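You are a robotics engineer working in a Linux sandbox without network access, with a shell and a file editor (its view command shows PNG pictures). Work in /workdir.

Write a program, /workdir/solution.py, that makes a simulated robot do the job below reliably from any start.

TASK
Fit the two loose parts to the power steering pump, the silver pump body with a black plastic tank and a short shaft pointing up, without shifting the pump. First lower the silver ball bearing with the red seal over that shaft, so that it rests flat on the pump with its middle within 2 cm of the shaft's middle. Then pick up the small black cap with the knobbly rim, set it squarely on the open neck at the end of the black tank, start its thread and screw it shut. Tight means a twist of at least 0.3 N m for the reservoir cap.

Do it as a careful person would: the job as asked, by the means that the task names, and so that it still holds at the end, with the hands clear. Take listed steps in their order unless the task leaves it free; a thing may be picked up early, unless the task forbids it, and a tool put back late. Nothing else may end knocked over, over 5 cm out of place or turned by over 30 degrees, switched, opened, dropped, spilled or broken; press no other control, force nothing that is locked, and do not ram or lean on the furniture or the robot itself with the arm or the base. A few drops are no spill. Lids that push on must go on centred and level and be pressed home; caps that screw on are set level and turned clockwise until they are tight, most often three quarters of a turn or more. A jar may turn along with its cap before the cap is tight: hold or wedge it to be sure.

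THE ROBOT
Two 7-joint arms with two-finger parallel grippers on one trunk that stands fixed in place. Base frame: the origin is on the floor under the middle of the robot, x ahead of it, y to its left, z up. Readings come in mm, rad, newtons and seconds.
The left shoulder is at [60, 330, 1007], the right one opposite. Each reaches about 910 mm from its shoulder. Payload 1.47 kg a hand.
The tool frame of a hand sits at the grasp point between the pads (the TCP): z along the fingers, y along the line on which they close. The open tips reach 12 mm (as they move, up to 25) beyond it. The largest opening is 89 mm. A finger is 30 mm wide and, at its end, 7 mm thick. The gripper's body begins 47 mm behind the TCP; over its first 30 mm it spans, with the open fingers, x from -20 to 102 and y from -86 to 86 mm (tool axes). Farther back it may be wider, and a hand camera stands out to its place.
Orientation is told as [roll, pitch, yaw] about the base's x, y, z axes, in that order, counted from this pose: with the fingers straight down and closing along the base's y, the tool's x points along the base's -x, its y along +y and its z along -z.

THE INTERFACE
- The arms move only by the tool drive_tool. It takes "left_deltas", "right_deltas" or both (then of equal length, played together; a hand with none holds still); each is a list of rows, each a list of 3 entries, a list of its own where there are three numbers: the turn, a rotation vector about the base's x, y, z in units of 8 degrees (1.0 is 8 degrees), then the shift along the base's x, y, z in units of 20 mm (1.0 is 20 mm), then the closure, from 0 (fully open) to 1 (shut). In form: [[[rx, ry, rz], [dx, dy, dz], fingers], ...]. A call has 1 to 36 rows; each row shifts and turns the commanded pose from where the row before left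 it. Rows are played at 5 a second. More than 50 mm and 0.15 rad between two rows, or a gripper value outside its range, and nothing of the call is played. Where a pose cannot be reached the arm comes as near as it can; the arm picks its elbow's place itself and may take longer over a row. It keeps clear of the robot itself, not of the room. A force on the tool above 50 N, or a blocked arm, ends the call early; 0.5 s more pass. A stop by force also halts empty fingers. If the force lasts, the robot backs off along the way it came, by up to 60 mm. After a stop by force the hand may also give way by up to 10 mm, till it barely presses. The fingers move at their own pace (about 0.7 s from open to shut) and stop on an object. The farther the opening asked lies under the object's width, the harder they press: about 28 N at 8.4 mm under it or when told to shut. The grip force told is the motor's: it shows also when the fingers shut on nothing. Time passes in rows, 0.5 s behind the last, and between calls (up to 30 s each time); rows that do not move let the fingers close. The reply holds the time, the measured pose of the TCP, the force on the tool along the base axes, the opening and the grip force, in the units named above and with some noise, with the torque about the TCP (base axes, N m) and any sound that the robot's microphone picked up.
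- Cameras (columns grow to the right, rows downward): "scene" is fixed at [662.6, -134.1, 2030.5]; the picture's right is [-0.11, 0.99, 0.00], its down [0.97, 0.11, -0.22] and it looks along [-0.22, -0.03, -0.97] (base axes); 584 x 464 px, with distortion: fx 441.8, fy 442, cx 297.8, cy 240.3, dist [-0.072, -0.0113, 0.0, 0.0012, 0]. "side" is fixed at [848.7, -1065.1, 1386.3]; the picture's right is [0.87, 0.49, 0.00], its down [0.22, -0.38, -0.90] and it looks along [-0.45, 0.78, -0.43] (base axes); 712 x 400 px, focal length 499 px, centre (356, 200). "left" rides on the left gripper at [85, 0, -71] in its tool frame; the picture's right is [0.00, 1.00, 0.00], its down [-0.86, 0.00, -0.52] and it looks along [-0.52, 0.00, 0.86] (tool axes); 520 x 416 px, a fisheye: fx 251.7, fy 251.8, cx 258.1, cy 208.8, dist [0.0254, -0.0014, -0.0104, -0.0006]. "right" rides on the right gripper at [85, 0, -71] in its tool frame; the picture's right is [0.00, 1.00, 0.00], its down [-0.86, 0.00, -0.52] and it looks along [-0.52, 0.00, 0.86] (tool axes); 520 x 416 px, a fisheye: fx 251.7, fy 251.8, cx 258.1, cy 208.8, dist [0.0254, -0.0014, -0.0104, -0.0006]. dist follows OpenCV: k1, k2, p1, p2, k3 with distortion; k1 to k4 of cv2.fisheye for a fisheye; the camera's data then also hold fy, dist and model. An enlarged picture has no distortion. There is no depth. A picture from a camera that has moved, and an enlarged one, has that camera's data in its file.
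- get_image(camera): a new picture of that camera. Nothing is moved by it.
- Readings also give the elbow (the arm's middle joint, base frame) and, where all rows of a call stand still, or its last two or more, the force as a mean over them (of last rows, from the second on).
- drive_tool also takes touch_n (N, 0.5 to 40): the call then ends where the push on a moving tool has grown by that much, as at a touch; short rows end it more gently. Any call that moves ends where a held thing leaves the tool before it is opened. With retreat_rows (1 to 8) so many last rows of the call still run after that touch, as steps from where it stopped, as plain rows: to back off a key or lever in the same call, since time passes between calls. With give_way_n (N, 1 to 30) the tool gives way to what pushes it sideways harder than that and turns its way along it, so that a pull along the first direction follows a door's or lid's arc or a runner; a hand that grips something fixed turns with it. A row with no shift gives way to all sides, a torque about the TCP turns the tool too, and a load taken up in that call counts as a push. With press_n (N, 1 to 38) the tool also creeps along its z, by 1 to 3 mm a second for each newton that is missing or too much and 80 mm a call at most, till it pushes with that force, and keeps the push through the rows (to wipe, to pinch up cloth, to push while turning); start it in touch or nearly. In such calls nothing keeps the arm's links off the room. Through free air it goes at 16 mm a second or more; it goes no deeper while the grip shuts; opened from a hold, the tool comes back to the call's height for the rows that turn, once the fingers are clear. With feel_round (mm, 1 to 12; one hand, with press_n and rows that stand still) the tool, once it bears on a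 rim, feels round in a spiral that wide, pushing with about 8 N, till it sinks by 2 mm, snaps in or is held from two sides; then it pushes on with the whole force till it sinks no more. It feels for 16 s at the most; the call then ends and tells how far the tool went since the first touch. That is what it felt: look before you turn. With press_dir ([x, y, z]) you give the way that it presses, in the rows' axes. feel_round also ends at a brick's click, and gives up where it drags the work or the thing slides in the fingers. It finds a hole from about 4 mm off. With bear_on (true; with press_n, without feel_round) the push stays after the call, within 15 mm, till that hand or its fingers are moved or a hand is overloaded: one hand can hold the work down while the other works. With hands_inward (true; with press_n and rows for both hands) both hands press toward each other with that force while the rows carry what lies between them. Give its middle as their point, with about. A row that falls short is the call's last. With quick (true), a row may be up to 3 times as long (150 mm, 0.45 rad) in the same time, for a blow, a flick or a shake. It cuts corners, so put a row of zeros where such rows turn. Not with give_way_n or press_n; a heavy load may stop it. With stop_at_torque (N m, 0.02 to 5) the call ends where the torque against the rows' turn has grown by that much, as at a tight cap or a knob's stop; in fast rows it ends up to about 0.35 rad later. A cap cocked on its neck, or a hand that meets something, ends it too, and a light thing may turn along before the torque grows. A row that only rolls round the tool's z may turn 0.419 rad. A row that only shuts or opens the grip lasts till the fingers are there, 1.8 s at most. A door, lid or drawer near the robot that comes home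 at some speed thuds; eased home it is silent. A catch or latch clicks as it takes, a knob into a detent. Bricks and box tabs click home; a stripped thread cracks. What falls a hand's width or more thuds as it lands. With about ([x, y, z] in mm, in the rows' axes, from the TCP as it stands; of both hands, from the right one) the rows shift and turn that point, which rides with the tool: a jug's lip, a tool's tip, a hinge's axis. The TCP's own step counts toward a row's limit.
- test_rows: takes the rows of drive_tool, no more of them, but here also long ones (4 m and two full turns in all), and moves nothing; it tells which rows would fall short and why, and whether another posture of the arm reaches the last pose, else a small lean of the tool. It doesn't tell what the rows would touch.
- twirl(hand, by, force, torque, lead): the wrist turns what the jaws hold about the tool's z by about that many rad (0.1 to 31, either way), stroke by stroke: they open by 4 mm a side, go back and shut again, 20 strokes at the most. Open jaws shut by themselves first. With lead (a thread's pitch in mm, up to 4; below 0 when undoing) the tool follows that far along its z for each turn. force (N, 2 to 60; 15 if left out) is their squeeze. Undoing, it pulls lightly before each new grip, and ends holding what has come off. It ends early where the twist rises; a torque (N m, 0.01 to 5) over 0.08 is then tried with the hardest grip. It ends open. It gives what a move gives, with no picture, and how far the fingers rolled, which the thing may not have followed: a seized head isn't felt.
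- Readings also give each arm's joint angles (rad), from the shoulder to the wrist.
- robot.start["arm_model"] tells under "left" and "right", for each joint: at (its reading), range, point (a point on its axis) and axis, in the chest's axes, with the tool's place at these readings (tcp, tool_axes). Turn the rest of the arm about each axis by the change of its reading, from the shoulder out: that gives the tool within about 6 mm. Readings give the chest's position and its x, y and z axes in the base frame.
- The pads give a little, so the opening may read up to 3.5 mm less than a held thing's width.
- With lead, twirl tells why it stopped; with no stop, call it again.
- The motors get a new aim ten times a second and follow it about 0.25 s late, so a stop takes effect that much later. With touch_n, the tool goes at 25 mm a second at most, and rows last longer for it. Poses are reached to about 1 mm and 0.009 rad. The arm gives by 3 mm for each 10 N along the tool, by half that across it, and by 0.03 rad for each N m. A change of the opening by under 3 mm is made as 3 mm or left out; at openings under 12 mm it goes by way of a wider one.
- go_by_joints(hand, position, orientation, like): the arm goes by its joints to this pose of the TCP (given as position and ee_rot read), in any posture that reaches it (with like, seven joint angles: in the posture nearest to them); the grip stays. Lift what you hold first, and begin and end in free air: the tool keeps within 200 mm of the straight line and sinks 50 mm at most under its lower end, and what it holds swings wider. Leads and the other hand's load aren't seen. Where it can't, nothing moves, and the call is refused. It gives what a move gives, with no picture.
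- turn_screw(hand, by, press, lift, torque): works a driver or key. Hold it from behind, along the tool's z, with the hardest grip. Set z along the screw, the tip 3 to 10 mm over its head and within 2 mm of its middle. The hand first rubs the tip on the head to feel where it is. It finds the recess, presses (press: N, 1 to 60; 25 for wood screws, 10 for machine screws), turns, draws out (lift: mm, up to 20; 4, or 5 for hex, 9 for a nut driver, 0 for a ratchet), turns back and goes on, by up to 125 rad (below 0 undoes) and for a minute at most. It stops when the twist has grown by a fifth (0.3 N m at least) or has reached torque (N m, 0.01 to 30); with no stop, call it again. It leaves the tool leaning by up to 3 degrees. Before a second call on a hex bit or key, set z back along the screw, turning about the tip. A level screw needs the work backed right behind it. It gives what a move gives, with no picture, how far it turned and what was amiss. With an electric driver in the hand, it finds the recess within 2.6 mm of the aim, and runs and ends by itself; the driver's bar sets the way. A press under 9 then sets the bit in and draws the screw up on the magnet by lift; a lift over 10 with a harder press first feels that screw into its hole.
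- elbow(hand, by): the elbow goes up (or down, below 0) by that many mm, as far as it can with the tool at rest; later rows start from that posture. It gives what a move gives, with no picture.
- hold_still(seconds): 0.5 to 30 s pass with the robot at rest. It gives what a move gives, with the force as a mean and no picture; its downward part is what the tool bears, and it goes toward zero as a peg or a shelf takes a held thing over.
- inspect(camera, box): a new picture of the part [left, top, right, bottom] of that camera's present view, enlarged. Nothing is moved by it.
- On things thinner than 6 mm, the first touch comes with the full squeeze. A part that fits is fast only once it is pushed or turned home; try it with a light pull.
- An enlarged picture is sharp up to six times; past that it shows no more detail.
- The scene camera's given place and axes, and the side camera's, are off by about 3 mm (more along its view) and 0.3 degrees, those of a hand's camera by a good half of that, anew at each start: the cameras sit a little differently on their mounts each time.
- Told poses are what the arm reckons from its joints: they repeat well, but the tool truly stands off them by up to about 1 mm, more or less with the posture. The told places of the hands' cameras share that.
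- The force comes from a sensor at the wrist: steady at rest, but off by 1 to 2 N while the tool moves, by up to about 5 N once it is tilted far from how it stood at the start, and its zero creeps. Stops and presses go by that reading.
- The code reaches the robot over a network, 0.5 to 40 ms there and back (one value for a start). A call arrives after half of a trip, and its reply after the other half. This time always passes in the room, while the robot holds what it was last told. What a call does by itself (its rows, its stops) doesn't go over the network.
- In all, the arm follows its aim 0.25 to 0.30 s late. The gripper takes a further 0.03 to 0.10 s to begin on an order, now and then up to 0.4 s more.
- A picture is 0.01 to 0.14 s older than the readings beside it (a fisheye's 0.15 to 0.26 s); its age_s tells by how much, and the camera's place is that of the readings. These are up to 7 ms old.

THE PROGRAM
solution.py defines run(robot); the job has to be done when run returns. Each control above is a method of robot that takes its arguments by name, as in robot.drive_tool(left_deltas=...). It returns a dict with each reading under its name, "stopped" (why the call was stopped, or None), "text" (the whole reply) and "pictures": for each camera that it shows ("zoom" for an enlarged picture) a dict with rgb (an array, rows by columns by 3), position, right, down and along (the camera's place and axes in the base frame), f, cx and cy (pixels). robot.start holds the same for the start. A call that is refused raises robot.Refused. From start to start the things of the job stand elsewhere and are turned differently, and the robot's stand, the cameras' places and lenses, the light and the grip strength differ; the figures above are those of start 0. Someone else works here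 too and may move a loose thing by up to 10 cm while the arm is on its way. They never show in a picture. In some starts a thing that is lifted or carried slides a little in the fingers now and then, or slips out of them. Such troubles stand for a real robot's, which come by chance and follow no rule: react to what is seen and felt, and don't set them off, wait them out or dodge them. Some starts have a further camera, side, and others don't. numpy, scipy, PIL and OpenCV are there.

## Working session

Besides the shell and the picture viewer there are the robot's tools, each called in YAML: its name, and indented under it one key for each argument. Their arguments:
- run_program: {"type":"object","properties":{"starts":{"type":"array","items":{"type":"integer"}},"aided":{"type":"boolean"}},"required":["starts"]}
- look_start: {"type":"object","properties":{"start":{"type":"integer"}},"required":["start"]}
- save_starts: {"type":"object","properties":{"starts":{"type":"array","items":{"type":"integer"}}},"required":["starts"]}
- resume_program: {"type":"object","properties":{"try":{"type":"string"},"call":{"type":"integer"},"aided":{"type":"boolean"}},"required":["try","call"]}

Start 0 reads:
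time_s: 0.0
left_position: [368.2, 132.8, 1202.8]
left_ee_rot: [0.0, -0.002, 0.002]
left_force: [0.0, 0.0, 0.0]
left_torque: [0.0, 0.0, 0.0]
left_opening: 88.8
left_grip_force: 0.1
left_joint angles: [0.908, -0.29, -0.258, 1.641, -0.075, 1.78, -2.496]
left_elbow: [49.0, 366.0, 1301.9]
right_position: [308.8, -644.1, 1193.3]
right_ee_rot: [0.001, 0.0, 0.0]
right_force: [0.0, 0.0, 0.0]
right_torque: [0.0, 0.0, 0.0]
right_opening: 88.8
right_grip_force: 0.1
right_joint angles: [-0.391, -0.194, -0.428, 1.571, -0.08, 1.749, 2.316]
right_elbow: [43.0, -346.1, 1304.1]
chest position: [-0.1, 0.1, 1007.1]
chest axes: [[1.0, 0.0, 0.0], [0.0, 1.0, 0.0], [0.0, 0.0, 1.0]]
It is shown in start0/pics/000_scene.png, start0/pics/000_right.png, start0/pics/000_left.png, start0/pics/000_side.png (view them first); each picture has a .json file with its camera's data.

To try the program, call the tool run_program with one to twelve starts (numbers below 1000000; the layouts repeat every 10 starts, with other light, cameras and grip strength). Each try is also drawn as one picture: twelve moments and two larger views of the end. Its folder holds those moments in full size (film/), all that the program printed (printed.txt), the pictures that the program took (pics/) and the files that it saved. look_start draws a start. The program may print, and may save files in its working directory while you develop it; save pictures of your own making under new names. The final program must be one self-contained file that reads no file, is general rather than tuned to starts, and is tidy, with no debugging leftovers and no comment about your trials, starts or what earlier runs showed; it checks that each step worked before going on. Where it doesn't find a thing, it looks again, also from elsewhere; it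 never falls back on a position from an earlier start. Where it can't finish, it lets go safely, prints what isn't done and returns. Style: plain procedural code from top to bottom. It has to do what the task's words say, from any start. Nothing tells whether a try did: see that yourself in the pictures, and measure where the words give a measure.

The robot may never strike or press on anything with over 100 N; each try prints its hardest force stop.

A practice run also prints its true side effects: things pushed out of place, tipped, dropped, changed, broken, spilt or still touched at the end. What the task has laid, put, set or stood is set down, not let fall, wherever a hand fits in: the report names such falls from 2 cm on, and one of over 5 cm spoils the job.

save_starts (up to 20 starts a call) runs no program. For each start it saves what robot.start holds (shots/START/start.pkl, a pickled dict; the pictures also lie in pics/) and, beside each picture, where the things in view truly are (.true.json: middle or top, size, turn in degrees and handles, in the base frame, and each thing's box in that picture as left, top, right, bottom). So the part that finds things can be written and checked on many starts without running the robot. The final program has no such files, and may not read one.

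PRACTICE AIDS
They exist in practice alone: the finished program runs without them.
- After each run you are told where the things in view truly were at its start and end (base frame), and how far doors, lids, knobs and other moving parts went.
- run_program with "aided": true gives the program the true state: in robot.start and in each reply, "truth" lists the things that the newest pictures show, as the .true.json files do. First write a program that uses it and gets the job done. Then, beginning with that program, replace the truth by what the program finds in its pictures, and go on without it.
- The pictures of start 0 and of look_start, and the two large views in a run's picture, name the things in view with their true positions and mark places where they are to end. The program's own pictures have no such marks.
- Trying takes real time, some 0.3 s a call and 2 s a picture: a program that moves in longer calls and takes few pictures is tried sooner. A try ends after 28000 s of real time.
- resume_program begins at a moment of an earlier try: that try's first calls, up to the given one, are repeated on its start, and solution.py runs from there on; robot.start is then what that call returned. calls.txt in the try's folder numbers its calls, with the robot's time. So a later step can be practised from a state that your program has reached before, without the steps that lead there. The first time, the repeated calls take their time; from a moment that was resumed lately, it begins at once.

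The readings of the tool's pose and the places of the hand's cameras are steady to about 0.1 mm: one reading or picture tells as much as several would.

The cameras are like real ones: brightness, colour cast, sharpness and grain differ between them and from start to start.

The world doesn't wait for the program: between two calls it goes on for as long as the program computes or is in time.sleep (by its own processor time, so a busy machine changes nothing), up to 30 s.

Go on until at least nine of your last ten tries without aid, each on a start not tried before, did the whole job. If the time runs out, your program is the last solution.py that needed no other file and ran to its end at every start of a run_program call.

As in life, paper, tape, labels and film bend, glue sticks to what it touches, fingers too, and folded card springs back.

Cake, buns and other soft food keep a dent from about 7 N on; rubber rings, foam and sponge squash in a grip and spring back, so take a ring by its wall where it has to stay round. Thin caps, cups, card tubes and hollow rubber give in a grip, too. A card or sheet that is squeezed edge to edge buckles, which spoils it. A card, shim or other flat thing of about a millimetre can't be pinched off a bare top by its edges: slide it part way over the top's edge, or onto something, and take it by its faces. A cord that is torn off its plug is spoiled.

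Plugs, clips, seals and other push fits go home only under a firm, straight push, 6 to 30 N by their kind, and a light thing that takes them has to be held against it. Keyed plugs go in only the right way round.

```bash
cd /workdir; ls -laR . | head -50; for f in start0/pics/*.json; do echo $f; cat $f; echo; done; nproc; free -g; python3 -c "import cv2, numpy, scipy; print(cv2.__version__, numpy.__version__, scipy.__version__)"
```

```text
.:
total 16
drwxr-xr-x  4 agent agent 4096 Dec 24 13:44 .
drwxr-xr-x 22 root  root  4096 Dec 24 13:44 ..
drwxr-xr-x  2 agent agent 4096 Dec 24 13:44 pics
drwxr-xr-x  3 agent agent 4096 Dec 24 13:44 start0

./pics:
total 8
drwxr-xr-x 2 agent agent 4096 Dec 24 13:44 .
drwxr-xr-x 4 agent agent 4096 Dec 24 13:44 ..

./start0:
total 12
drwxr-xr-x 3 agent agent 4096 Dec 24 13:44 .
drwxr-xr-x 4 agent agent 4096 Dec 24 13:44 ..
drwxr-xr-x 2 agent agent 4096 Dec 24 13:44 pics

./start0/pics:
total 1292
drwxr-xr-x 2 agent agent   4096 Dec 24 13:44 .
drwxr-xr-x 3 agent agent   4096 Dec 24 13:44 ..
-rw-r--r-- 1 agent agent    265 Jan  1  1970 000_left.json
-rw-r--r-- 1 agent agent 284365 Jan  1  1970 000_left.png
-rw-r--r-- 1 agent agent    269 Jan  1  1970 000_right.json
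-rw-r--r-- 1 agent agent 263208 Jan  1  1970 000_right.png
-rw-r--r-- 1 agent agent    272 Jan  1  1970 000_scene.json
-rw-r--r-- 1 agent agent 316050 Jan  1  1970 000_scene.png
-rw-r--r-- 1 agent agent    194 Jan  1  1970 000_side.json
-rw-r--r-- 1 agent agent 425585 Jan  1  1970 000_side.png
start0/pics/000_left.json
{"position": [282.9, 132.9, 1273.5], "right": [-0.002, 1.0, -0.0], "down": [0.855, 0.0016, 0.5185], "along": [0.5185, 0.001, -0.855], "f": 251.7, "cx": 258.1, "cy": 208.8, "fy": 251.8, "dist": [0.0254, -0.0014, -0.0104, -0.0006], "model": "fisheye", "age_s": 0.229}
start0/pics/000_right.json
{"position": [223.6, -644.0, 1264.0], "right": [-0.0015, 1.0, 0.002], "down": [0.8559, 0.0002, 0.517], "along": [0.517, 0.0025, -0.8559], "f": 251.7, "cx": 258.1, "cy": 208.8, "fy": 251.8, "dist": [0.0254, -0.0014, -0.0104, -0.0006], "model": "fisheye", "age_s": 0.185}
start0/pics/000_scene.json
{"position": [662.6, -134.1, 2030.5], "right": [-0.1132, 0.9936, 0.0], "down": [0.9686, 0.1103, -0.2227], "along": [-0.2213, -0.0252, -0.9749], "f": 441.8, "cx": 297.8, "cy": 240.3, "fy": 442.0, "dist": [-0.072, -0.0113, 0.0, 0.0012, 0], "model": "radial", "age_s": 0.107}
start0/pics/000_side.json
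{"position": [848.7, -1065.1, 1386.3], "right": [0.8689, 0.495, 0.0], "down": [0.2154, -0.378, -0.9004], "along": [-0.4458, 0.7823, -0.435], "f": 498.7, "cx": 356.0, "cy": 200.0, "age_s": 0.054}
2
               total        used        free      shared  buff/cache   available
Mem:               3           0           3           0           0           3
Swap:              0           0           0
4.12.0 2.3.5 1.16.1
```

View /workdir/start0/pics/000_scene.png

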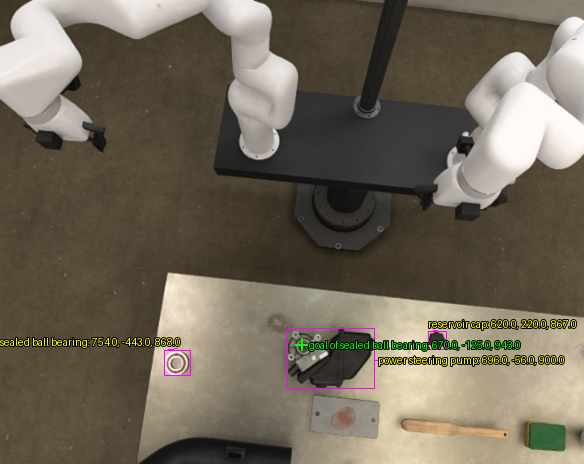

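View /workdir/start0/pics/000_right.png

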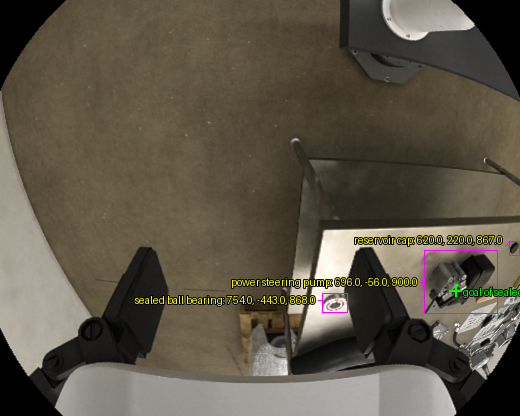

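View /workdir/start0/pics/000_left.png

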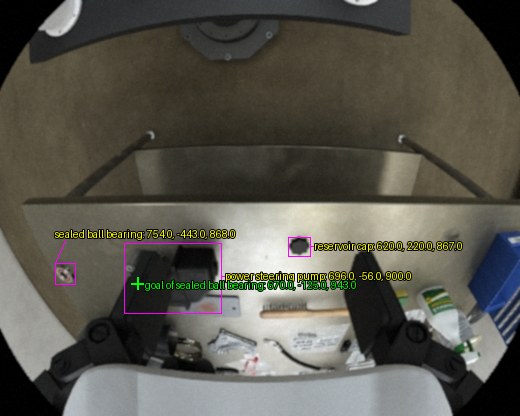

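View /workdir/start0/pics/000_side.png

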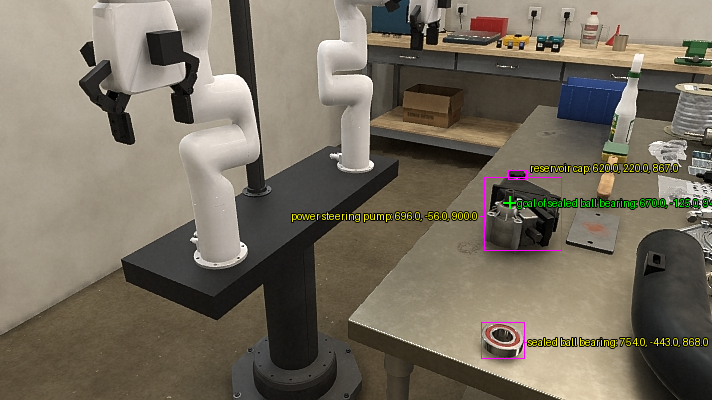

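save_starts:
  starts: [0,1,2,3,4,5,6,7,8,9,10,11,12,13,14,15,16,17,18,19]

```text
shots/0: start.pkl, pics/000_scene.true.json, pics/000_right.true.json, pics/000_left.true.json, pics/000_side.true.json
shots/1: start.pkl, pics/000_scene.true.json, pics/000_right.true.json, pics/000_left.true.json, pics/000_side.true.json
shots/2: start.pkl, pics/000_scene.true.json, pics/000_right.true.json, pics/000_left.true.json, pics/000_side.true.json
shots/3: start.pkl, pics/000_scene.true.json, pics/000_right.true.json, pics/000_left.true.json, pics/000_side.true.json
shots/4: start.pkl, pics/000_scene.true.json, pics/000_right.true.json, pics/000_left.true.json, pics/000_side.true.json
shots/5: start.pkl, pics/000_scene.true.json, pics/000_right.true.json, pics/000_left.true.json, pics/000_side.true.json
shots/6: start.pkl, pics/000_scene.true.json, pics/000_right.true.json, pics/000_left.true.json, pics/000_side.true.json
shots/7: start.pkl, pics/000_scene.true.json, pics/000_right.true.json, pics/000_left.true.json, pics/000_side.true.json
shots/8: start.pkl, pics/000_scene.true.json, pics/000_right.true.json, pics/000_left.true.json, pics/000_side.true.json
shots/9: start.pkl, pics/000_scene.true.json, pics/000_right.true.json, pics/000_left.true.json, pics/000_side.true.json
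shots/10: start.pkl, pics/000_scene.true.json, pics/000_right.true.json, pics/000_left.true.json, pics/000_side.true.json
shots/11: start.pkl, pics/000_scene.true.json, pics/000_right.true.json, pics/000_left.true.json, pics/000_side.true.json
shots/12: start.pkl, pics/000_scene.true.json, pics/000_right.true.json, pics/000_left.true.json, pics/000_side.true.json
shots/13: start.pkl, pics/000_scene.true.json, pics/000_right.true.json, pics/000_left.true.json, pics/000_side.true.json
shots/14: start.pkl, pics/000_scene.true.json, pics/000_right.true.json, pics/000_left.true.json, pics/000_side.true.json
shots/15: start.pkl, pics/000_scene.true.json, pics/000_right.true.json, pics/000_left.true.json, pics/000_side.true.json
shots/16: start.pkl, pics/000_scene.true.json, pics/000_right.true.json, pics/000_left.true.json, pics/000_side.true.json
shots/17: start.pkl, pics/000_scene.true.json, pics/000_right.true.json, pics/000_left.true.json, pics/000_side.true.json
shots/18: start.pkl, pics/000_scene.true.json, pics/000_right.true.json, pics/000_left.true.json, pics/000_side.true.json
shots/19: start.pkl, pics/000_scene.true.json, pics/000_right.true.json, pics/000_left.true.json, pics/000_side.true.json
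```

```bash
cd /workdir; ls shots/0 shots/0/pics; cat shots/0/pics/000_scene.true.json; echo; python3 -c "
import pickle
s=pickle.load(open('shots/0/start.pkl','rb'))
for k,v in s.items():
    if k=='pictures':
        for c,p in v.items(): print(c,{a:(b if a!='rgb' else b.shape) for a,b in p.items()})
    else: print(k,repr(v))
"
```

```text
shots/0:
pics
start.pkl

shots/0/pics:
000_left.json
000_left.png
000_left.true.json
000_right.json
000_right.png
000_right.true.json
000_scene.json
000_scene.png
000_scene.true.json
000_side.json
000_side.png
000_side.true.json
{"time_s": 0.0, "things": [{"name": "sealed ball bearing", "centre": [754.0, -443.0, 868.0], "size": [62.0, 62.0, 16.0], "yaw": -167.0, "tilt": 0, "foot_top_z": [860.0, 876.0], "box": [164, 350, 190, 375]}, {"name": "power steering pump", "centre": [696.0, -56.0, 900.0], "size": [145.0, 80.0, 212.0], "yaw": 0.0, "tilt": 90, "foot_top_z": [860.0, 940.0], "box": [287, 328, 374, 388]}, {"name": "reservoir cap", "centre": [620.0, 220.0, 867.0], "size": [44.0, 44.0, 15.0], "yaw": -90.0, "tilt": 0, "foot_top_z": [860.0, 875.0], "box": [428, 331, 446, 349]}]}
stopped None
text 'time_s: 0.0\nleft_position: [368.2, 132.8, 1202.8]\nleft_ee_rot: [0.0, -0.002, 0.002]\nleft_force: [0.0, 0.0, 0.0]\nleft_torque: [0.0, 0.0, 0.0]\nleft_opening: 88.8\nleft_grip_force: 0.1\nleft_joint angles: [0.908, -0.29, -0.258, 1.641, -0.075, 1.78, -2.496]\nleft_elbow: [49.0, 366.0, 1301.9]\nright_position: [308.8, -644.1, 1193.3]\nright_ee_rot: [0.001, 0.0, 0.0]\nright_force: [0.0, 0.0, 0.0]\nright_torque: [0.0, 0.0, 0.0]\nright_opening: 88.8\nright_grip_force: 0.1\nright_joint angles: [-0.391, -0.194, -0.428, 1.571, -0.08, 1.749, 2.316]\nright_elbow: [43.0, -346.1, 1304.1]\nchest position: [-0.1, 0.1, 1007.1]\nchest axes: [[1.0, 0.0, 0.0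], [0.0, 1.0, 0.0], [0.0, 0.0, 1.0]]'
time_s 0.0
left_position [368.2, 132.8, 1202.8]
left_ee_rot [0.0, -0.002, 0.002]
left_force [0.0, 0.0, 0.0]
left_torque [0.0, 0.0, 0.0]
left_opening 88.8
left_grip_force 0.1
left_joint angles [0.908, -0.29, -0.258, 1.641, -0.075, 1.78, -2.496]
left_elbow [49.0, 366.0, 1301.9]
right_position [308.8, -644.1, 1193.3]
right_ee_rot [0.001, 0.0, 0.0]
right_force [0.0, 0.0, 0.0]
right_torque [0.0, 0.0, 0.0]
right_opening 88.8
right_grip_force 0.1
right_joint angles [-0.391, -0.194, -0.428, 1.571, -0.08, 1.749, 2.316]
right_elbow [43.0, -346.1, 1304.1]
chest position [-0.1, 0.1, 1007.1]
chest axes [[1.0, 0.0, 0.0], [0.0, 1.0, 0.0], [0.0, 0.0, 1.0]]
scene {'position': array([ 662.6, -134.1, 2030.5]), 'right': array([-0.1132,  0.9936,  0.    ]), 'down': array([ 0.9686,  0.1103, -0.2227]), 'along': array([-0.2213, -0.0252, -0.9749]), 'f': 441.8, 'cx': 297.8, 'cy': 240.3, 'fy': 442.0, 'dist': array([-0.072 , -0.0113,  0.    ,  0.0012,  0.    ]), 'model': 'radial', 'age_s': 0.107, 'rgb': (464, 584, 3)}
right {'position': array([ 223.6, -644. , 1264. ]), 'right': array([-0.0015,  1.    ,  0.002 ]), 'down': array([8.559e-01, 2.000e-04, 5.170e-01]), 'along': array([ 0.517 ,  0.0025, -0.8559]), 'f': 251.7, 'cx': 258.1, 'cy': 208.8, 'fy': 251.8, 'dist': array([ 0.0254, -0.0014, -0.0104, -0.0006]), 'model': 'fisheye', 'age_s': 0.185, 'rgb': (416, 520, 3)}
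left {'position': array([ 282.9,  132.9, 1273.5]), 'right': array([-0.002,  1.   , -0.   ]), 'down': array([0.855 , 0.0016, 0.5185]), 'along': array([ 0.5185,  0.001 , -0.855 ]), 'f': 251.7, 'cx': 258.1, 'cy': 208.8, 'fy': 251.8, 'dist': array([ 0.0254, -0.0014, -0.0104, -0.0006]), 'model': 'fisheye', 'age_s': 0.229, 'rgb': (416, 520, 3)}
side {'position': array([  848.7, -1065.1,  1386.3]), 'right': array([0.8689, 0.495 , 0.    ]), 'down': array([ 0.2154, -0.378 , -0.9004]), 'along': array([-0.4458,  0.7823, -0.435 ]), 'f': 498.7, 'cx': 356.0, 'cy': 200.0, 'age_s': 0.054, 'rgb': (400, 712, 3)}
arm_model {'left': {'at': [0.90844, -0.28972, -0.25761, 1.64009, -0.0747, 1.78006, -2.4953], 'range': [[-3.05433, 3.05433], [-2.02458, 2.05949], [-3.05433, 3.05433], [-0.05236, 3.15905], [-3.05433, 3.05433], [-1.65806, 3.10669], [-3.05433, 3.05433]], 'point': [[60.0, 330.0, 0.0], [60.0, 330.0, 0.0], [8.5, 396.0, 280.8], [49.0, 365.9, 295.3], [307.1, 178.7, 442.5], [307.1, 178.7, 442.5], [367.9, 132.9, 345.7]], 'axis': [[0.0, 0.0, -1.0], [0.7885, 0.615, 0.0], [0.1757, -0.2253, -0.9583], [0.6123, 0.7872, -0.0728], [-0.7811, 0.5882, -0.2093], [0.6015, 0.7989, 0.0002], [-0.0013, 0.0008, 1.0]], 'slides': [False, False, False, False, False, False, False], 'tcp': [368.1, 132.8, 195.9], 'tool_axes': [[-1.0, -0.001, -0.0013], [-0.001, 1.0, -0.0008], [0.0013, -0.0008, -1.0]]}, 'right': {'at': [-0.39095, -0.1946, -0.42726, 1.57097, -0.08081, 1.74917, 2.31605], 'range': [[-3.05433, 3.05433], [-2.02458, 2.05949], [-3.05433, 3.05433], [-0.05236, 3.15905], [-3.05433, 3.05433], [-1.65806, 3.10669], [-3.05433, 3.05433]], 'point': [[60.0, -330.0, 0.0], [60.0, -330.0, 0.0], [7.6, -308.4, 287.5], [42.7, -346.4, 296.7], [257.5, -588.4, 433.0], [257.5, -588.4, 433.0], [309.0, -644.1, 335.9]], 'axis': [[0.0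, 0.0, 1.0], [0.3811, 0.9245, 0.0], [-0.1788, 0.0737, 0.9811], [0.7227, 0.6865, 0.0801], [0.6677, -0.7234, 0.1759], [0.7348, 0.6783, 0.0006], [-0.0006, 0.0015, -1.0]], 'slides': [False, False, False, False, False, False, False], 'tcp': [308.9, -643.9, 186.1], 'tool_axes': [[-1.0, -0.0003, 0.0006], [-0.0003, 1.0, 0.0015], [-0.0006, 0.0015, -1.0]]}}
```

```bash
cd /workdir; python3 -c "
import pickle,json
for i in range(20):
    s=pickle.load(open(f'shots/{i}/start.pkl','rb'))
    t=json.load(open(f'shots/{i}/pics/000_scene.true.json'))
    print(i,list(s['pictures']),s['pictures']['scene']['position'],s['left_position'],s['right_position'],s['chest position'])
    print('   ',t)
"
```

```text
0 ['scene', 'right', 'left', 'side'] [ 662.6 -134.1 2030.5] [368.2, 132.8, 1202.8] [308.8, -644.1, 1193.3] [-0.1, 0.1, 1007.1]
    {'time_s': 0.0, 'things': [{'name': 'sealed ball bearing', 'centre': [754.0, -443.0, 868.0], 'size': [62.0, 62.0, 16.0], 'yaw': -167.0, 'tilt': 0, 'foot_top_z': [860.0, 876.0], 'box': [164, 350, 190, 375]}, {'name': 'power steering pump', 'centre': [696.0, -56.0, 900.0], 'size': [145.0, 80.0, 212.0], 'yaw': 0.0, 'tilt': 90, 'foot_top_z': [860.0, 940.0], 'box': [287, 328, 374, 388]}, {'name': 'reservoir cap', 'centre': [620.0, 220.0, 867.0], 'size': [44.0, 44.0, 15.0], 'yaw': -90.0, 'tilt': 0, 'foot_top_z': [860.0, 875.0], 'box': [428, 331, 446, 349]}]}
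1 ['scene', 'right', 'left', 'side'] [ 776.9  -64.4 1978.5] [359.3, 156.3, 1186.4] [339.4, -616.6, 1121.8] [-0.0, 0.1, 1007.0]
    {'time_s': 0.0, 'things': [{'name': 'sealed ball bearing', 'centre': [595.0, -276.0, 868.0], 'size': [62.0, 62.0, 16.0], 'yaw': -139.0, 'tilt': 0, 'foot_top_z': [860.0, 876.0], 'box': [210, 281, 236, 306]}, {'name': 'power steering pump', 'centre': [696.0, -6.0, 900.0], 'size': [145.0, 80.0, 212.0], 'yaw': 0.0, 'tilt': 90, 'foot_top_z': [860.0, 940.0], 'box': [281, 316, 376, 381]}, {'name': 'reservoir cap', 'centre': [620.0, 270.0, 867.0], 'size': [44.0, 44.0, 15.0], 'yaw': -90.0, 'tilt': 0, 'foot_top_z': [860.0, 875.0], 'box': [432, 327, 451, 346]}]}
2 ['scene', 'right', 'left', 'side'] [ 809.8 -120.  1969.3] [382.6, 82.5, 1201.3] [326.1, -629.6, 1117.9] [0.1, 0.1, 1007.2]
    {'time_s': 0.0, 'things': [{'name': 'sealed ball bearing', 'centre': [565.0, -406.0, 868.0], 'size': [62.0, 62.0, 16.0], 'yaw': -110.0, 'tilt': 0, 'foot_top_z': [860.0, 876.0], 'box': [175, 268, 201, 293]}, {'name': 'power steering pump', 'centre': [646.0, -6.0, 900.0], 'size': [145.0, 80.0, 212.0], 'yaw': 0.0, 'tilt': 90, 'foot_top_z': [860.0, 940.0], 'box': [303, 285, 394, 351]}, {'name': 'pump shaft', 'centre': [624.0, -73.0, 953.0], 'moves': 'turns', 'axis': [0.0, 0.0, 1.0], 'pivot': [624.0, -73.0, 860.0], 'now': 0.0, 'shut_open': [0.0, 360.0], 'box': [316, 300, 327, 312]}, {'name': 'reservoir cap', 'centre': [570.0, 270.0, 867.0], 'size': [44.0, 44.0, 15.0], 'yaw': -90.0, 'tilt': 0, 'foot_top_z': [860.0, 875.0], 'box': [448, 288, 467, 306]}]}
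3 ['scene', 'right', 'left', 'side'] [ 745.7  170.3 1788.6] [352.6, 169.9, 1127.7] [376.7, -107.0, 1187.2] [0.2, 0.1, 1007.1]
    {'time_s': 0.0, 'things': [{'name': 'sealed ball bearing', 'centre': [586.0, -156.0, 868.0], 'size': [62.0, 62.0, 16.0], 'yaw': -81.0, 'tilt': 0, 'foot_top_z': [860.0, 876.0], 'box': [129, 266, 168, 304]}, {'name': 'power steering pump', 'centre': [696.0, 44.0, 900.0], 'size': [145.0, 80.0, 212.0], 'yaw': 0.0, 'tilt': 90, 'foot_top_z': [860.0, 940.0], 'box': [159, 331, 313, 441]}, {'name': 'pump shaft', 'centre': [674.0, -23.0, 953.0], 'moves': 'turns', 'axis': [0.0, 0.0, 1.0], 'pivot': [674.0, -23.0, 860.0], 'now': 0.0, 'shut_open': [0.0, 360.0], 'box': [183, 348, 202, 367]}, {'name': 'reservoir cap', 'centre': [620.0, 320.0, 867.0], 'size': [44.0, 44.0, 15.0], 'yaw': -90.0, 'tilt': 0, 'foot_top_z': [860.0, 875.0], 'box': [405, 396, 435, 426]}]}
4 ['scene', 'right', 'left', 'side'] [ 690.1   -3.6 1982. ] [371.8, 122.6, 1212.2] [348.5, -607.5, 1154.9] [0.1, -0.1, 1007.1]
    {'time_s': 0.0, 'things': [{'name': 'sealed ball bearing', 'centre': [711.0, -177.0, 868.0], 'size': [62.0, 62.0, 16.0], 'yaw': 26.0, 'tilt': 0, 'foot_top_z': [860.0, 876.0], 'box': [211, 337, 238, 364]}, {'name': 'power steering pump', 'centre': [696.0, -6.0, 900.0], 'size': [145.0, 80.0, 212.0], 'yaw': 0.0, 'tilt': 90, 'foot_top_z': [860.0, 940.0], 'box': [246, 331, 349, 405]}, {'name': 'pump shaft', 'centre': [674.0, -73.0, 953.0], 'moves': 'turns', 'axis': [0.0, 0.0, 1.0], 'pivot': [674.0, -73.0, 860.0], 'now': 0.0, 'shut_open': [0.0, 360.0], 'box': [264, 344, 276, 356]}, {'name': 'reservoir cap', 'centre': [620.0, 270.0, 867.0], 'size': [44.0, 44.0, 15.0], 'yaw': -90.0, 'tilt': 0, 'foot_top_z': [860.0, 875.0], 'box': [409, 370, 429, 390]}]}
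5 ['scene', 'right', 'left', 'side'] [ 435.2 -133.5 1896.2] [315.6, 54.8, 1225.9] [382.7, -260.2, 1122.6] [0.1, 0.2, 1007.1]
    {'time_s': 0.0, 'things': [{'name': 'sealed ball bearing', 'centre': [568.0, -381.0, 868.0], 'size': [62.0, 62.0, 16.0], 'yaw': 77.0, 'tilt': 0, 'foot_top_z': [860.0, 876.0], 'box': [386, 367, 416, 398]}, {'name': 'power steering pump', 'centre': [646.0, -56.0, 900.0], 'size': [145.0, 80.0, 212.0], 'yaw': 0.0, 'tilt': 90, 'foot_top_z': [860.0, 940.0], 'box': [321, 189, 414, 282]}, {'name': 'pump shaft', 'centre': [624.0, -122.0, 953.0], 'moves': 'turns', 'axis': [0.0, 0.0, 1.0], 'pivot': [624.0, -122.0, 860.0], 'now': 0.0, 'shut_open': [0.0, 360.0], 'box': [371, 253, 385, 266]}]}
6 ['scene', 'right', 'left', 'side'] [ 737.3 -139.5 1997. ] [369.7, 129.0, 1116.0] [324.4, -630.4, 1151.6] [-0.2, -0.2, 1006.8]
    {'time_s': 0.0, 'things': [{'name': 'sealed ball bearing', 'centre': [578.0, -420.0, 868.0], 'size': [62.0, 62.0, 16.0], 'yaw': 93.0, 'tilt': 0, 'foot_top_z': [860.0, 876.0], 'box': [177, 274, 202, 299]}, {'name': 'power steering pump', 'centre': [646.0, -6.0, 900.0], 'size': [145.0, 80.0, 212.0], 'yaw': 0.0, 'tilt': 90, 'foot_top_z': [860.0, 940.0], 'box': [309, 285, 396, 349]}, {'name': 'reservoir cap', 'centre': [570.0, 270.0, 867.0], 'size': [44.0, 44.0, 15.0], 'yaw': -90.0, 'tilt': 0, 'foot_top_z': [860.0, 875.0], 'box': [449, 284, 466, 302]}, {'name': 'pump shaft', 'centre': [624.0, -73.0, 953.0], 'moves': 'turns', 'axis': [0.0, 0.0, 1.0], 'pivot': [624.0, -73.0, 860.0], 'now': 0.0, 'shut_open': [0.0, 360.0], 'box': [320, 301, 331, 313]}]}
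7 ['scene', 'right', 'left', 'side'] [ 804.3 -333.3 1955.6] [381.5, 87.6, 1196.4] [312.1, -641.4, 1164.3] [-0.0, -0.0, 1007.1]
    {'time_s': 0.0, 'things': [{'name': 'sealed ball bearing', 'centre': [676.0, -363.0, 868.0], 'size': [62.0, 62.0, 16.0], 'yaw': 103.0, 'tilt': 0, 'foot_top_z': [860.0, 876.0], 'box': [259, 341, 284, 368]}, {'name': 'power steering pump', 'centre': [646.0, -56.0, 900.0], 'size': [145.0, 80.0, 212.0], 'yaw': 0.0, 'tilt': 90, 'foot_top_z': [860.0, 940.0], 'box': [340, 263, 422, 339]}, {'name': 'reservoir cap', 'centre': [570.0, 220.0, 867.0], 'size': [44.0, 44.0, 15.0], 'yaw': -90.0, 'tilt': 0, 'foot_top_z': [860.0, 875.0], 'box': [459, 240, 476, 256]}, {'name': 'pump shaft', 'centre': [624.0, -123.0, 953.0], 'moves': 'turns', 'axis': [0.0, 0.0, 1.0], 'pivot': [624.0, -123.0, 860.0], 'now': 0.0, 'shut_open': [0.0, 360.0], 'box': [355, 292, 366, 304]}]}
8 ['scene', 'right', 'left', 'side'] [ 743.8 -103.8 1911.9] [360.7, 153.4, 1141.4] [332.2, -207.8, 1174.0] [0.1, 0.1, 1007.0]
    {'time_s': 0.0, 'things': [{'name': 'sealed ball bearing', 'centre': [572.0, -429.0, 868.0], 'size': [62.0, 62.0, 16.0], 'yaw': -110.0, 'tilt': 0, 'foot_top_z': [860.0, 876.0], 'box': [127, 286, 157, 316]}, {'name': 'power steering pump', 'centre': [696.0, -6.0, 900.0], 'size': [145.0, 80.0, 212.0], 'yaw': 0.0, 'tilt': 90, 'foot_top_z': [860.0, 940.0], 'box': [292, 289, 393, 368]}, {'name': 'reservoir cap', 'centre': [620.0, 270.0, 867.0], 'size': [44.0, 44.0, 15.0], 'yaw': -90.0, 'tilt': 0, 'foot_top_z': [860.0, 875.0], 'box': [450, 268, 471, 289]}, {'name': 'pump shaft', 'centre': [674.0, -73.0, 953.0], 'moves': 'turns', 'axis': [0.0, 0.0, 1.0], 'pivot': [674.0, -73.0, 860.0], 'now': 0.0, 'shut_open': [0.0, 360.0], 'box': [305, 317, 318, 330]}]}
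9 ['scene', 'right', 'left', 'side'] [ 711.6 -186.4 2033.8] [369.0, 131.4, 1217.1] [329.3, -625.7, 1182.2] [-0.0, -0.1, 1007.0]
    {'time_s': 0.0, 'things': [{'name': 'sealed ball bearing', 'centre': [713.0, -416.0, 868.0], 'size': [62.0, 62.0, 16.0], 'yaw': -170.0, 'tilt': 0, 'foot_top_z': [860.0, 876.0], 'box': [200, 309, 224, 333]}, {'name': 'power steering pump', 'centre': [746.0, -6.0, 900.0], 'size': [145.0, 80.0, 212.0], 'yaw': 0.0, 'tilt': 90, 'foot_top_z': [860.0, 940.0], 'box': [326, 296, 409, 357]}]}
10 ['scene', 'right', 'left', 'side'] [ 721.9 -390.  2009.1] [371.2, 125.2, 1123.6] [309.2, -643.7, 1218.2] [-0.1, -0.1, 1006.9]
    {'time_s': 0.0, 'things': [{'name': 'sealed ball bearing', 'centre': [754.0, -443.0, 868.0], 'size': [62.0, 62.0, 16.0], 'yaw': -167.0, 'tilt': 0, 'foot_top_z': [860.0, 876.0], 'box': [274, 367, 299, 393]}, {'name': 'power steering pump', 'centre': [696.0, -56.0, 900.0], 'size': [145.0, 80.0, 212.0], 'yaw': 0.0, 'tilt': 90, 'foot_top_z': [860.0, 940.0], 'box': [362, 247, 437, 323]}, {'name': 'reservoir cap', 'centre': [620.0, 220.0, 867.0], 'size': [44.0, 44.0, 15.0], 'yaw': -90.0, 'tilt': 0, 'foot_top_z': [860.0, 875.0], 'box': [463, 213, 479, 229]}, {'name': 'pump shaft', 'centre': [674.0, -123.0, 953.0], 'moves': 'turns', 'axis': [0.0, 0.0, 1.0], 'pivot': [674.0, -123.0, 860.0], 'now': 0.0, 'shut_open': [0.0, 360.0], 'box': [378, 284, 390, 295]}]}
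11 ['scene', 'right', 'left', 'side'] [ 636.7 -165.4 1848.9] [355.7, 163.9, 1213.0] [360.8, -152.9, 1127.2] [-0.1, 0.0, 1006.9]
    {'time_s': 0.0, 'things': [{'name': 'sealed ball bearing', 'centre': [595.0, -276.0, 868.0], 'size': [62.0, 62.0, 16.0], 'yaw': -139.0, 'tilt': 0, 'foot_top_z': [860.0, 876.0], 'box': [229, 368, 260, 399]}, {'name': 'power steering pump', 'centre': [696.0, -6.0, 900.0], 'size': [145.0, 80.0, 212.0], 'yaw': 0.0, 'tilt': 90, 'foot_top_z': [860.0, 940.0], 'box': [317, 260, 407, 370]}, {'name': 'pump shaft', 'centre': [674.0, -73.0, 953.0], 'moves': 'turns', 'axis': [0.0, 0.0, 1.0], 'pivot': [674.0, -73.0, 860.0], 'now': 0.0, 'shut_open': [0.0, 360.0], 'box': [335, 326, 349, 340]}, {'name': 'reservoir cap', 'centre': [620.0, 270.0, 867.0], 'size': [44.0, 44.0, 15.0], 'yaw': -90.0, 'tilt': 0, 'foot_top_z': [860.0, 875.0], 'box': [409, 195, 430, 215]}]}
12 ['scene', 'right', 'left', 'side'] [ 694.1 -246.3 1997.1] [377.2, 106.1, 1225.4] [326.4, -629.1, 1141.7] [0.1, -0.1, 1007.0]
    {'time_s': 0.0, 'things': [{'name': 'sealed ball bearing', 'centre': [565.0, -406.0, 868.0], 'size': [62.0, 62.0, 16.0], 'yaw': -110.0, 'tilt': 0, 'foot_top_z': [860.0, 876.0], 'box': [211, 316, 236, 340]}, {'name': 'power steering pump', 'centre': [646.0, -6.0, 900.0], 'size': [145.0, 80.0, 212.0], 'yaw': 0.0, 'tilt': 90, 'foot_top_z': [860.0, 940.0], 'box': [337, 275, 418, 347]}, {'name': 'pump shaft', 'centre': [624.0, -73.0, 953.0], 'moves': 'turns', 'axis': [0.0, 0.0, 1.0], 'pivot': [624.0, -73.0, 860.0], 'now': 0.0, 'shut_open': [0.0, 360.0], 'box': [351, 304, 362, 316]}, {'name': 'reservoir cap', 'centre': [570.0, 270.0, 867.0], 'size': [44.0, 44.0, 15.0], 'yaw': -90.0, 'tilt': 0, 'foot_top_z': [860.0, 875.0], 'box': [456, 251, 472, 266]}]}
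13 ['scene', 'right', 'left', 'side'] [ 612.1   48.8 1818.5] [336.3, 200.6, 1142.0] [363.3, -145.1, 1177.3] [-0.3, 0.0, 1007.2]
    {'time_s': 0.0, 'things': [{'name': 'sealed ball bearing', 'centre': [586.0, -156.0, 868.0], 'size': [62.0, 62.0, 16.0], 'yaw': -81.0, 'tilt': 0, 'foot_top_z': [860.0, 876.0], 'box': [168, 306, 203, 342]}, {'name': 'power steering pump', 'centre': [696.0, 44.0, 900.0], 'size': [145.0, 80.0, 212.0], 'yaw': 0.0, 'tilt': 90, 'foot_top_z': [860.0, 940.0], 'box': [248, 288, 366, 399]}, {'name': 'pump shaft', 'centre': [674.0, -23.0, 953.0], 'moves': 'turns', 'axis': [0.0, 0.0, 1.0], 'pivot': [674.0, -23.0, 860.0], 'now': 0.0, 'shut_open': [0.0, 360.0], 'box': [263, 341, 279, 358]}, {'name': 'reservoir cap', 'centre': [620.0, 320.0, 867.0], 'size': [44.0, 44.0, 15.0], 'yaw': -90.0, 'tilt': 0, 'foot_top_z': [860.0, 875.0], 'box': [430, 239, 455, 263]}]}
14 ['scene', 'right', 'left', 'side'] [ 641.5 -203.9 1826.1] [371.4, 123.3, 1159.5] [343.8, -187.6, 1135.6] [0.1, 0.0, 1007.0]
    {'time_s': 0.0, 'things': [{'name': 'sealed ball bearing', 'centre': [711.0, -177.0, 868.0], 'size': [62.0, 62.0, 16.0], 'yaw': 26.0, 'tilt': 0, 'foot_top_z': [860.0, 876.0], 'box': [318, 375, 350, 407]}, {'name': 'power steering pump', 'centre': [696.0, -6.0, 900.0], 'size': [145.0, 80.0, 212.0], 'yaw': 0.0, 'tilt': 90, 'foot_top_z': [860.0, 940.0], 'box': [316, 246, 400, 363]}, {'name': 'pump shaft', 'centre': [674.0, -73.0, 953.0], 'moves': 'turns', 'axis': [0.0, 0.0, 1.0], 'pivot': [674.0, -73.0, 860.0], 'now': 0.0, 'shut_open': [0.0, 360.0], 'box': [333, 323, 347, 337]}, {'name': 'reservoir cap', 'centre': [620.0, 270.0, 867.0], 'size': [44.0, 44.0, 15.0], 'yaw': -90.0, 'tilt': 0, 'foot_top_z': [860.0, 875.0], 'box': [360, 172, 380, 192]}]}
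15 ['scene', 'right', 'left', 'side'] [ 679.3  -89.9 1889.1] [385.1, 71.3, 1167.8] [323.9, -220.5, 1154.4] [0.1, 0.1, 1007.0]
    {'time_s': 0.0, 'things': [{'name': 'sealed ball bearing', 'centre': [568.0, -381.0, 868.0], 'size': [62.0, 62.0, 16.0], 'yaw': 77.0, 'tilt': 0, 'foot_top_z': [860.0, 876.0], 'box': [123, 284, 157, 317]}, {'name': 'power steering pump', 'centre': [646.0, -56.0, 900.0], 'size': [145.0, 80.0, 212.0], 'yaw': 0.0, 'tilt': 90, 'foot_top_z': [860.0, 940.0], 'box': [253, 283, 368, 371]}, {'name': 'pump shaft', 'centre': [624.0, -123.0, 953.0], 'moves': 'turns', 'axis': [0.0, 0.0, 1.0], 'pivot': [624.0, -123.0, 860.0], 'now': 0.0, 'shut_open': [0.0, 360.0], 'box': [266, 311, 281, 326]}, {'name': 'reservoir cap', 'centre': [570.0, 220.0, 867.0], 'size': [44.0, 44.0, 15.0], 'yaw': -90.0, 'tilt': 0, 'foot_top_z': [860.0, 875.0], 'box': [438, 268, 462, 292]}]}
16 ['scene', 'right', 'left', 'side'] [ 807.7 -215.3 1877.1] [382.7, 82.2, 1131.2] [346.8, -182.3, 1212.3] [0.0, -0.0, 1007.0]
    {'time_s': 0.0, 'things': [{'name': 'sealed ball bearing', 'centre': [578.0, -420.0, 868.0], 'size': [62.0, 62.0, 16.0], 'yaw': 93.0, 'tilt': 0, 'foot_top_z': [860.0, 876.0], 'box': [130, 372, 165, 408]}, {'name': 'power steering pump', 'centre': [646.0, -6.0, 900.0], 'size': [145.0, 80.0, 212.0], 'yaw': 0.0, 'tilt': 90, 'foot_top_z': [860.0, 940.0], 'box': [304, 272, 407, 378]}, {'name': 'pump shaft', 'centre': [624.0, -73.0, 953.0], 'moves': 'turns', 'axis': [0.0, 0.0, 1.0], 'pivot': [624.0, -73.0, 860.0], 'now': 0.0, 'shut_open': [0.0, 360.0], 'box': [321, 318, 335, 334]}, {'name': 'reservoir cap', 'centre': [570.0, 270.0, 867.0], 'size': [44.0, 44.0, 15.0], 'yaw': -90.0, 'tilt': 0, 'foot_top_z': [860.0, 875.0], 'box': [451, 233, 473, 255]}]}
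17 ['scene', 'right', 'left', 'side'] [ 755.4  -36.1 1967.9] [369.7, 127.9, 1171.7] [312.4, -641.1, 1159.4] [0.1, 0.0, 1006.7]
    {'time_s': 0.0, 'things': [{'name': 'sealed ball bearing', 'centre': [676.0, -363.0, 868.0], 'size': [62.0, 62.0, 16.0], 'yaw': 103.0, 'tilt': 0, 'foot_top_z': [860.0, 876.0], 'box': [157, 331, 185, 358]}, {'name': 'power steering pump', 'centre': [646.0, -56.0, 900.0], 'size': [145.0, 80.0, 212.0], 'yaw': 0.0, 'tilt': 90, 'foot_top_z': [860.0, 940.0], 'box': [252, 330, 356, 401]}, {'name': 'reservoir cap', 'centre': [570.0, 220.0, 867.0], 'size': [44.0, 44.0, 15.0], 'yaw': -90.0, 'tilt': 0, 'foot_top_z': [860.0, 875.0], 'box': [418, 359, 438, 380]}, {'name': 'pump shaft', 'centre': [624.0, -123.0, 953.0], 'moves': 'turns', 'axis': [0.0, 0.0, 1.0], 'pivot': [624.0, -123.0, 860.0], 'now': 0.0, 'shut_open': [0.0, 360.0], 'box': [269, 340, 282, 353]}]}
18 ['scene', 'right', 'left', 'side'] [ 890.5 -339.1 1946.9] [366.9, 138.3, 1213.5] [325.8, -629.5, 1130.9] [-0.0, -0.0, 1007.0]
    {'time_s': 0.0, 'things': [{'name': 'sealed ball bearing', 'centre': [572.0, -429.0, 868.0], 'size': [62.0, 62.0, 16.0], 'yaw': -110.0, 'tilt': 0, 'foot_top_z': [860.0, 876.0], 'box': [205, 327, 230, 353]}, {'name': 'power steering pump', 'centre': [696.0, -6.0, 900.0], 'size': [145.0, 80.0, 212.0], 'yaw': 0.0, 'tilt': 90, 'foot_top_z': [860.0, 940.0], 'box': [348, 280, 429, 359]}, {'name': 'reservoir cap', 'centre': [620.0, 270.0, 867.0], 'size': [44.0, 44.0, 15.0], 'yaw': -90.0, 'tilt': 0, 'foot_top_z': [860.0, 875.0], 'box': [461, 256, 479, 272]}]}
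19 ['scene', 'right', 'left', 'side'] [ 678.1  150.6 2000.6] [378.1, 100.8, 1117.5] [329.5, -626.3, 1225.6] [-0.1, -0.1, 1007.0]
    {'time_s': 0.0, 'things': [{'name': 'sealed ball bearing', 'centre': [713.0, -416.0, 868.0], 'size': [62.0, 62.0, 16.0], 'yaw': -170.0, 'tilt': 0, 'foot_top_z': [860.0, 876.0], 'box': [187, 220, 207, 239]}, {'name': 'power steering pump', 'centre': [746.0, -6.0, 900.0], 'size': [145.0, 80.0, 212.0], 'yaw': 0.0, 'tilt': 90, 'foot_top_z': [860.0, 940.0], 'box': [216, 303, 287, 369]}, {'name': 'reservoir cap', 'centre': [670.0, 270.0, 867.0], 'size': [44.0, 44.0, 15.0], 'yaw': -90.0, 'tilt': 0, 'foot_top_z': [860.0, 875.0], 'box': [315, 403, 331, 420]}, {'name': 'pump shaft', 'centre': [724.0, -73.0, 953.0], 'moves': 'turns', 'axis': [0.0, 0.0, 1.0], 'pivot': [724.0, -73.0, 860.0], 'now': 0.0, 'shut_open': [0.0, 360.0], 'box': [237, 311, 247, 321]}]}
```

```bash
cd /workdir; mkdir -p v; python3 -c "
import pickle,cv2,numpy as np
for cam in ['scene','side']:
  for part in range(2):
    ims=[]
    for i in range(part*10,part*10+10):
        s=pickle.load(open(f'shots/{i}/start.pkl','rb'))
        im=s['pictures'][cam]['rgb'][:,:,::-1].copy()
        print(i,cam,im.shape,s['pictures'][cam]['f'])
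        im=cv2.resize(im,(500,400) if cam=='scene' else (500,281))
        cv2.putText(im,str(i),(5,25),0,0.9,(0,255,255),2)
        ims.append(im)
    ims+= [np.zeros_like(ims[0])]*2
    cv2.imwrite(f'v/{cam}{part}.png',np.vstack([np.hstack(ims[r*4:r*4+4]) for r in range(3)]))
"
```

```text
0 scene (464, 584, 3) 441.8
1 scene (464, 584, 3) 452.1
2 scene (464, 584, 3) 452.0
3 scene (464, 584, 3) 584.6
4 scene (464, 584, 3) 466.6
5 scene (464, 584, 3) 468.3
6 scene (464, 584, 3) 443.5
7 scene (464, 584, 3) 434.2
8 scene (464, 584, 3) 481.4
9 scene (464, 584, 3) 430.2
10 scene (464, 584, 3) 426.3
11 scene (464, 584, 3) 460.8
12 scene (464, 584, 3) 427.9
13 scene (464, 584, 3) 528.5
14 scene (464, 584, 3) 469.5
15 scene (464, 584, 3) 533.4
16 scene (464, 584, 3) 526.5
17 scene (464, 584, 3) 469.0
18 scene (464, 584, 3) 436.5
19 scene (464, 584, 3) 371.0
0 side (400, 712, 3) 498.7
1 side (400, 712, 3) 549.5
2 side (400, 712, 3) 549.5
3 side (400, 712, 3) 479.9
4 side (400, 712, 3) 549.5
5 side (400, 712, 3) 532.7
6 side (400, 712, 3) 549.5
7 side (400, 712, 3) 549.5
8 side (400, 712, 3) 542.6
9 side (400, 712, 3) 549.5
10 side (400, 712, 3) 549.5
11 side (400, 712, 3) 549.5
12 side (400, 712, 3) 549.5
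13 side (400, 712, 3) 549.5
14 side (400, 712, 3) 489.3
15 side (400, 712, 3) 549.5
16 side (400, 712, 3) 549.5
17 side (400, 712, 3) 549.5
18 side (400, 712, 3) 549.5
19 side (400, 712, 3) 549.5
```

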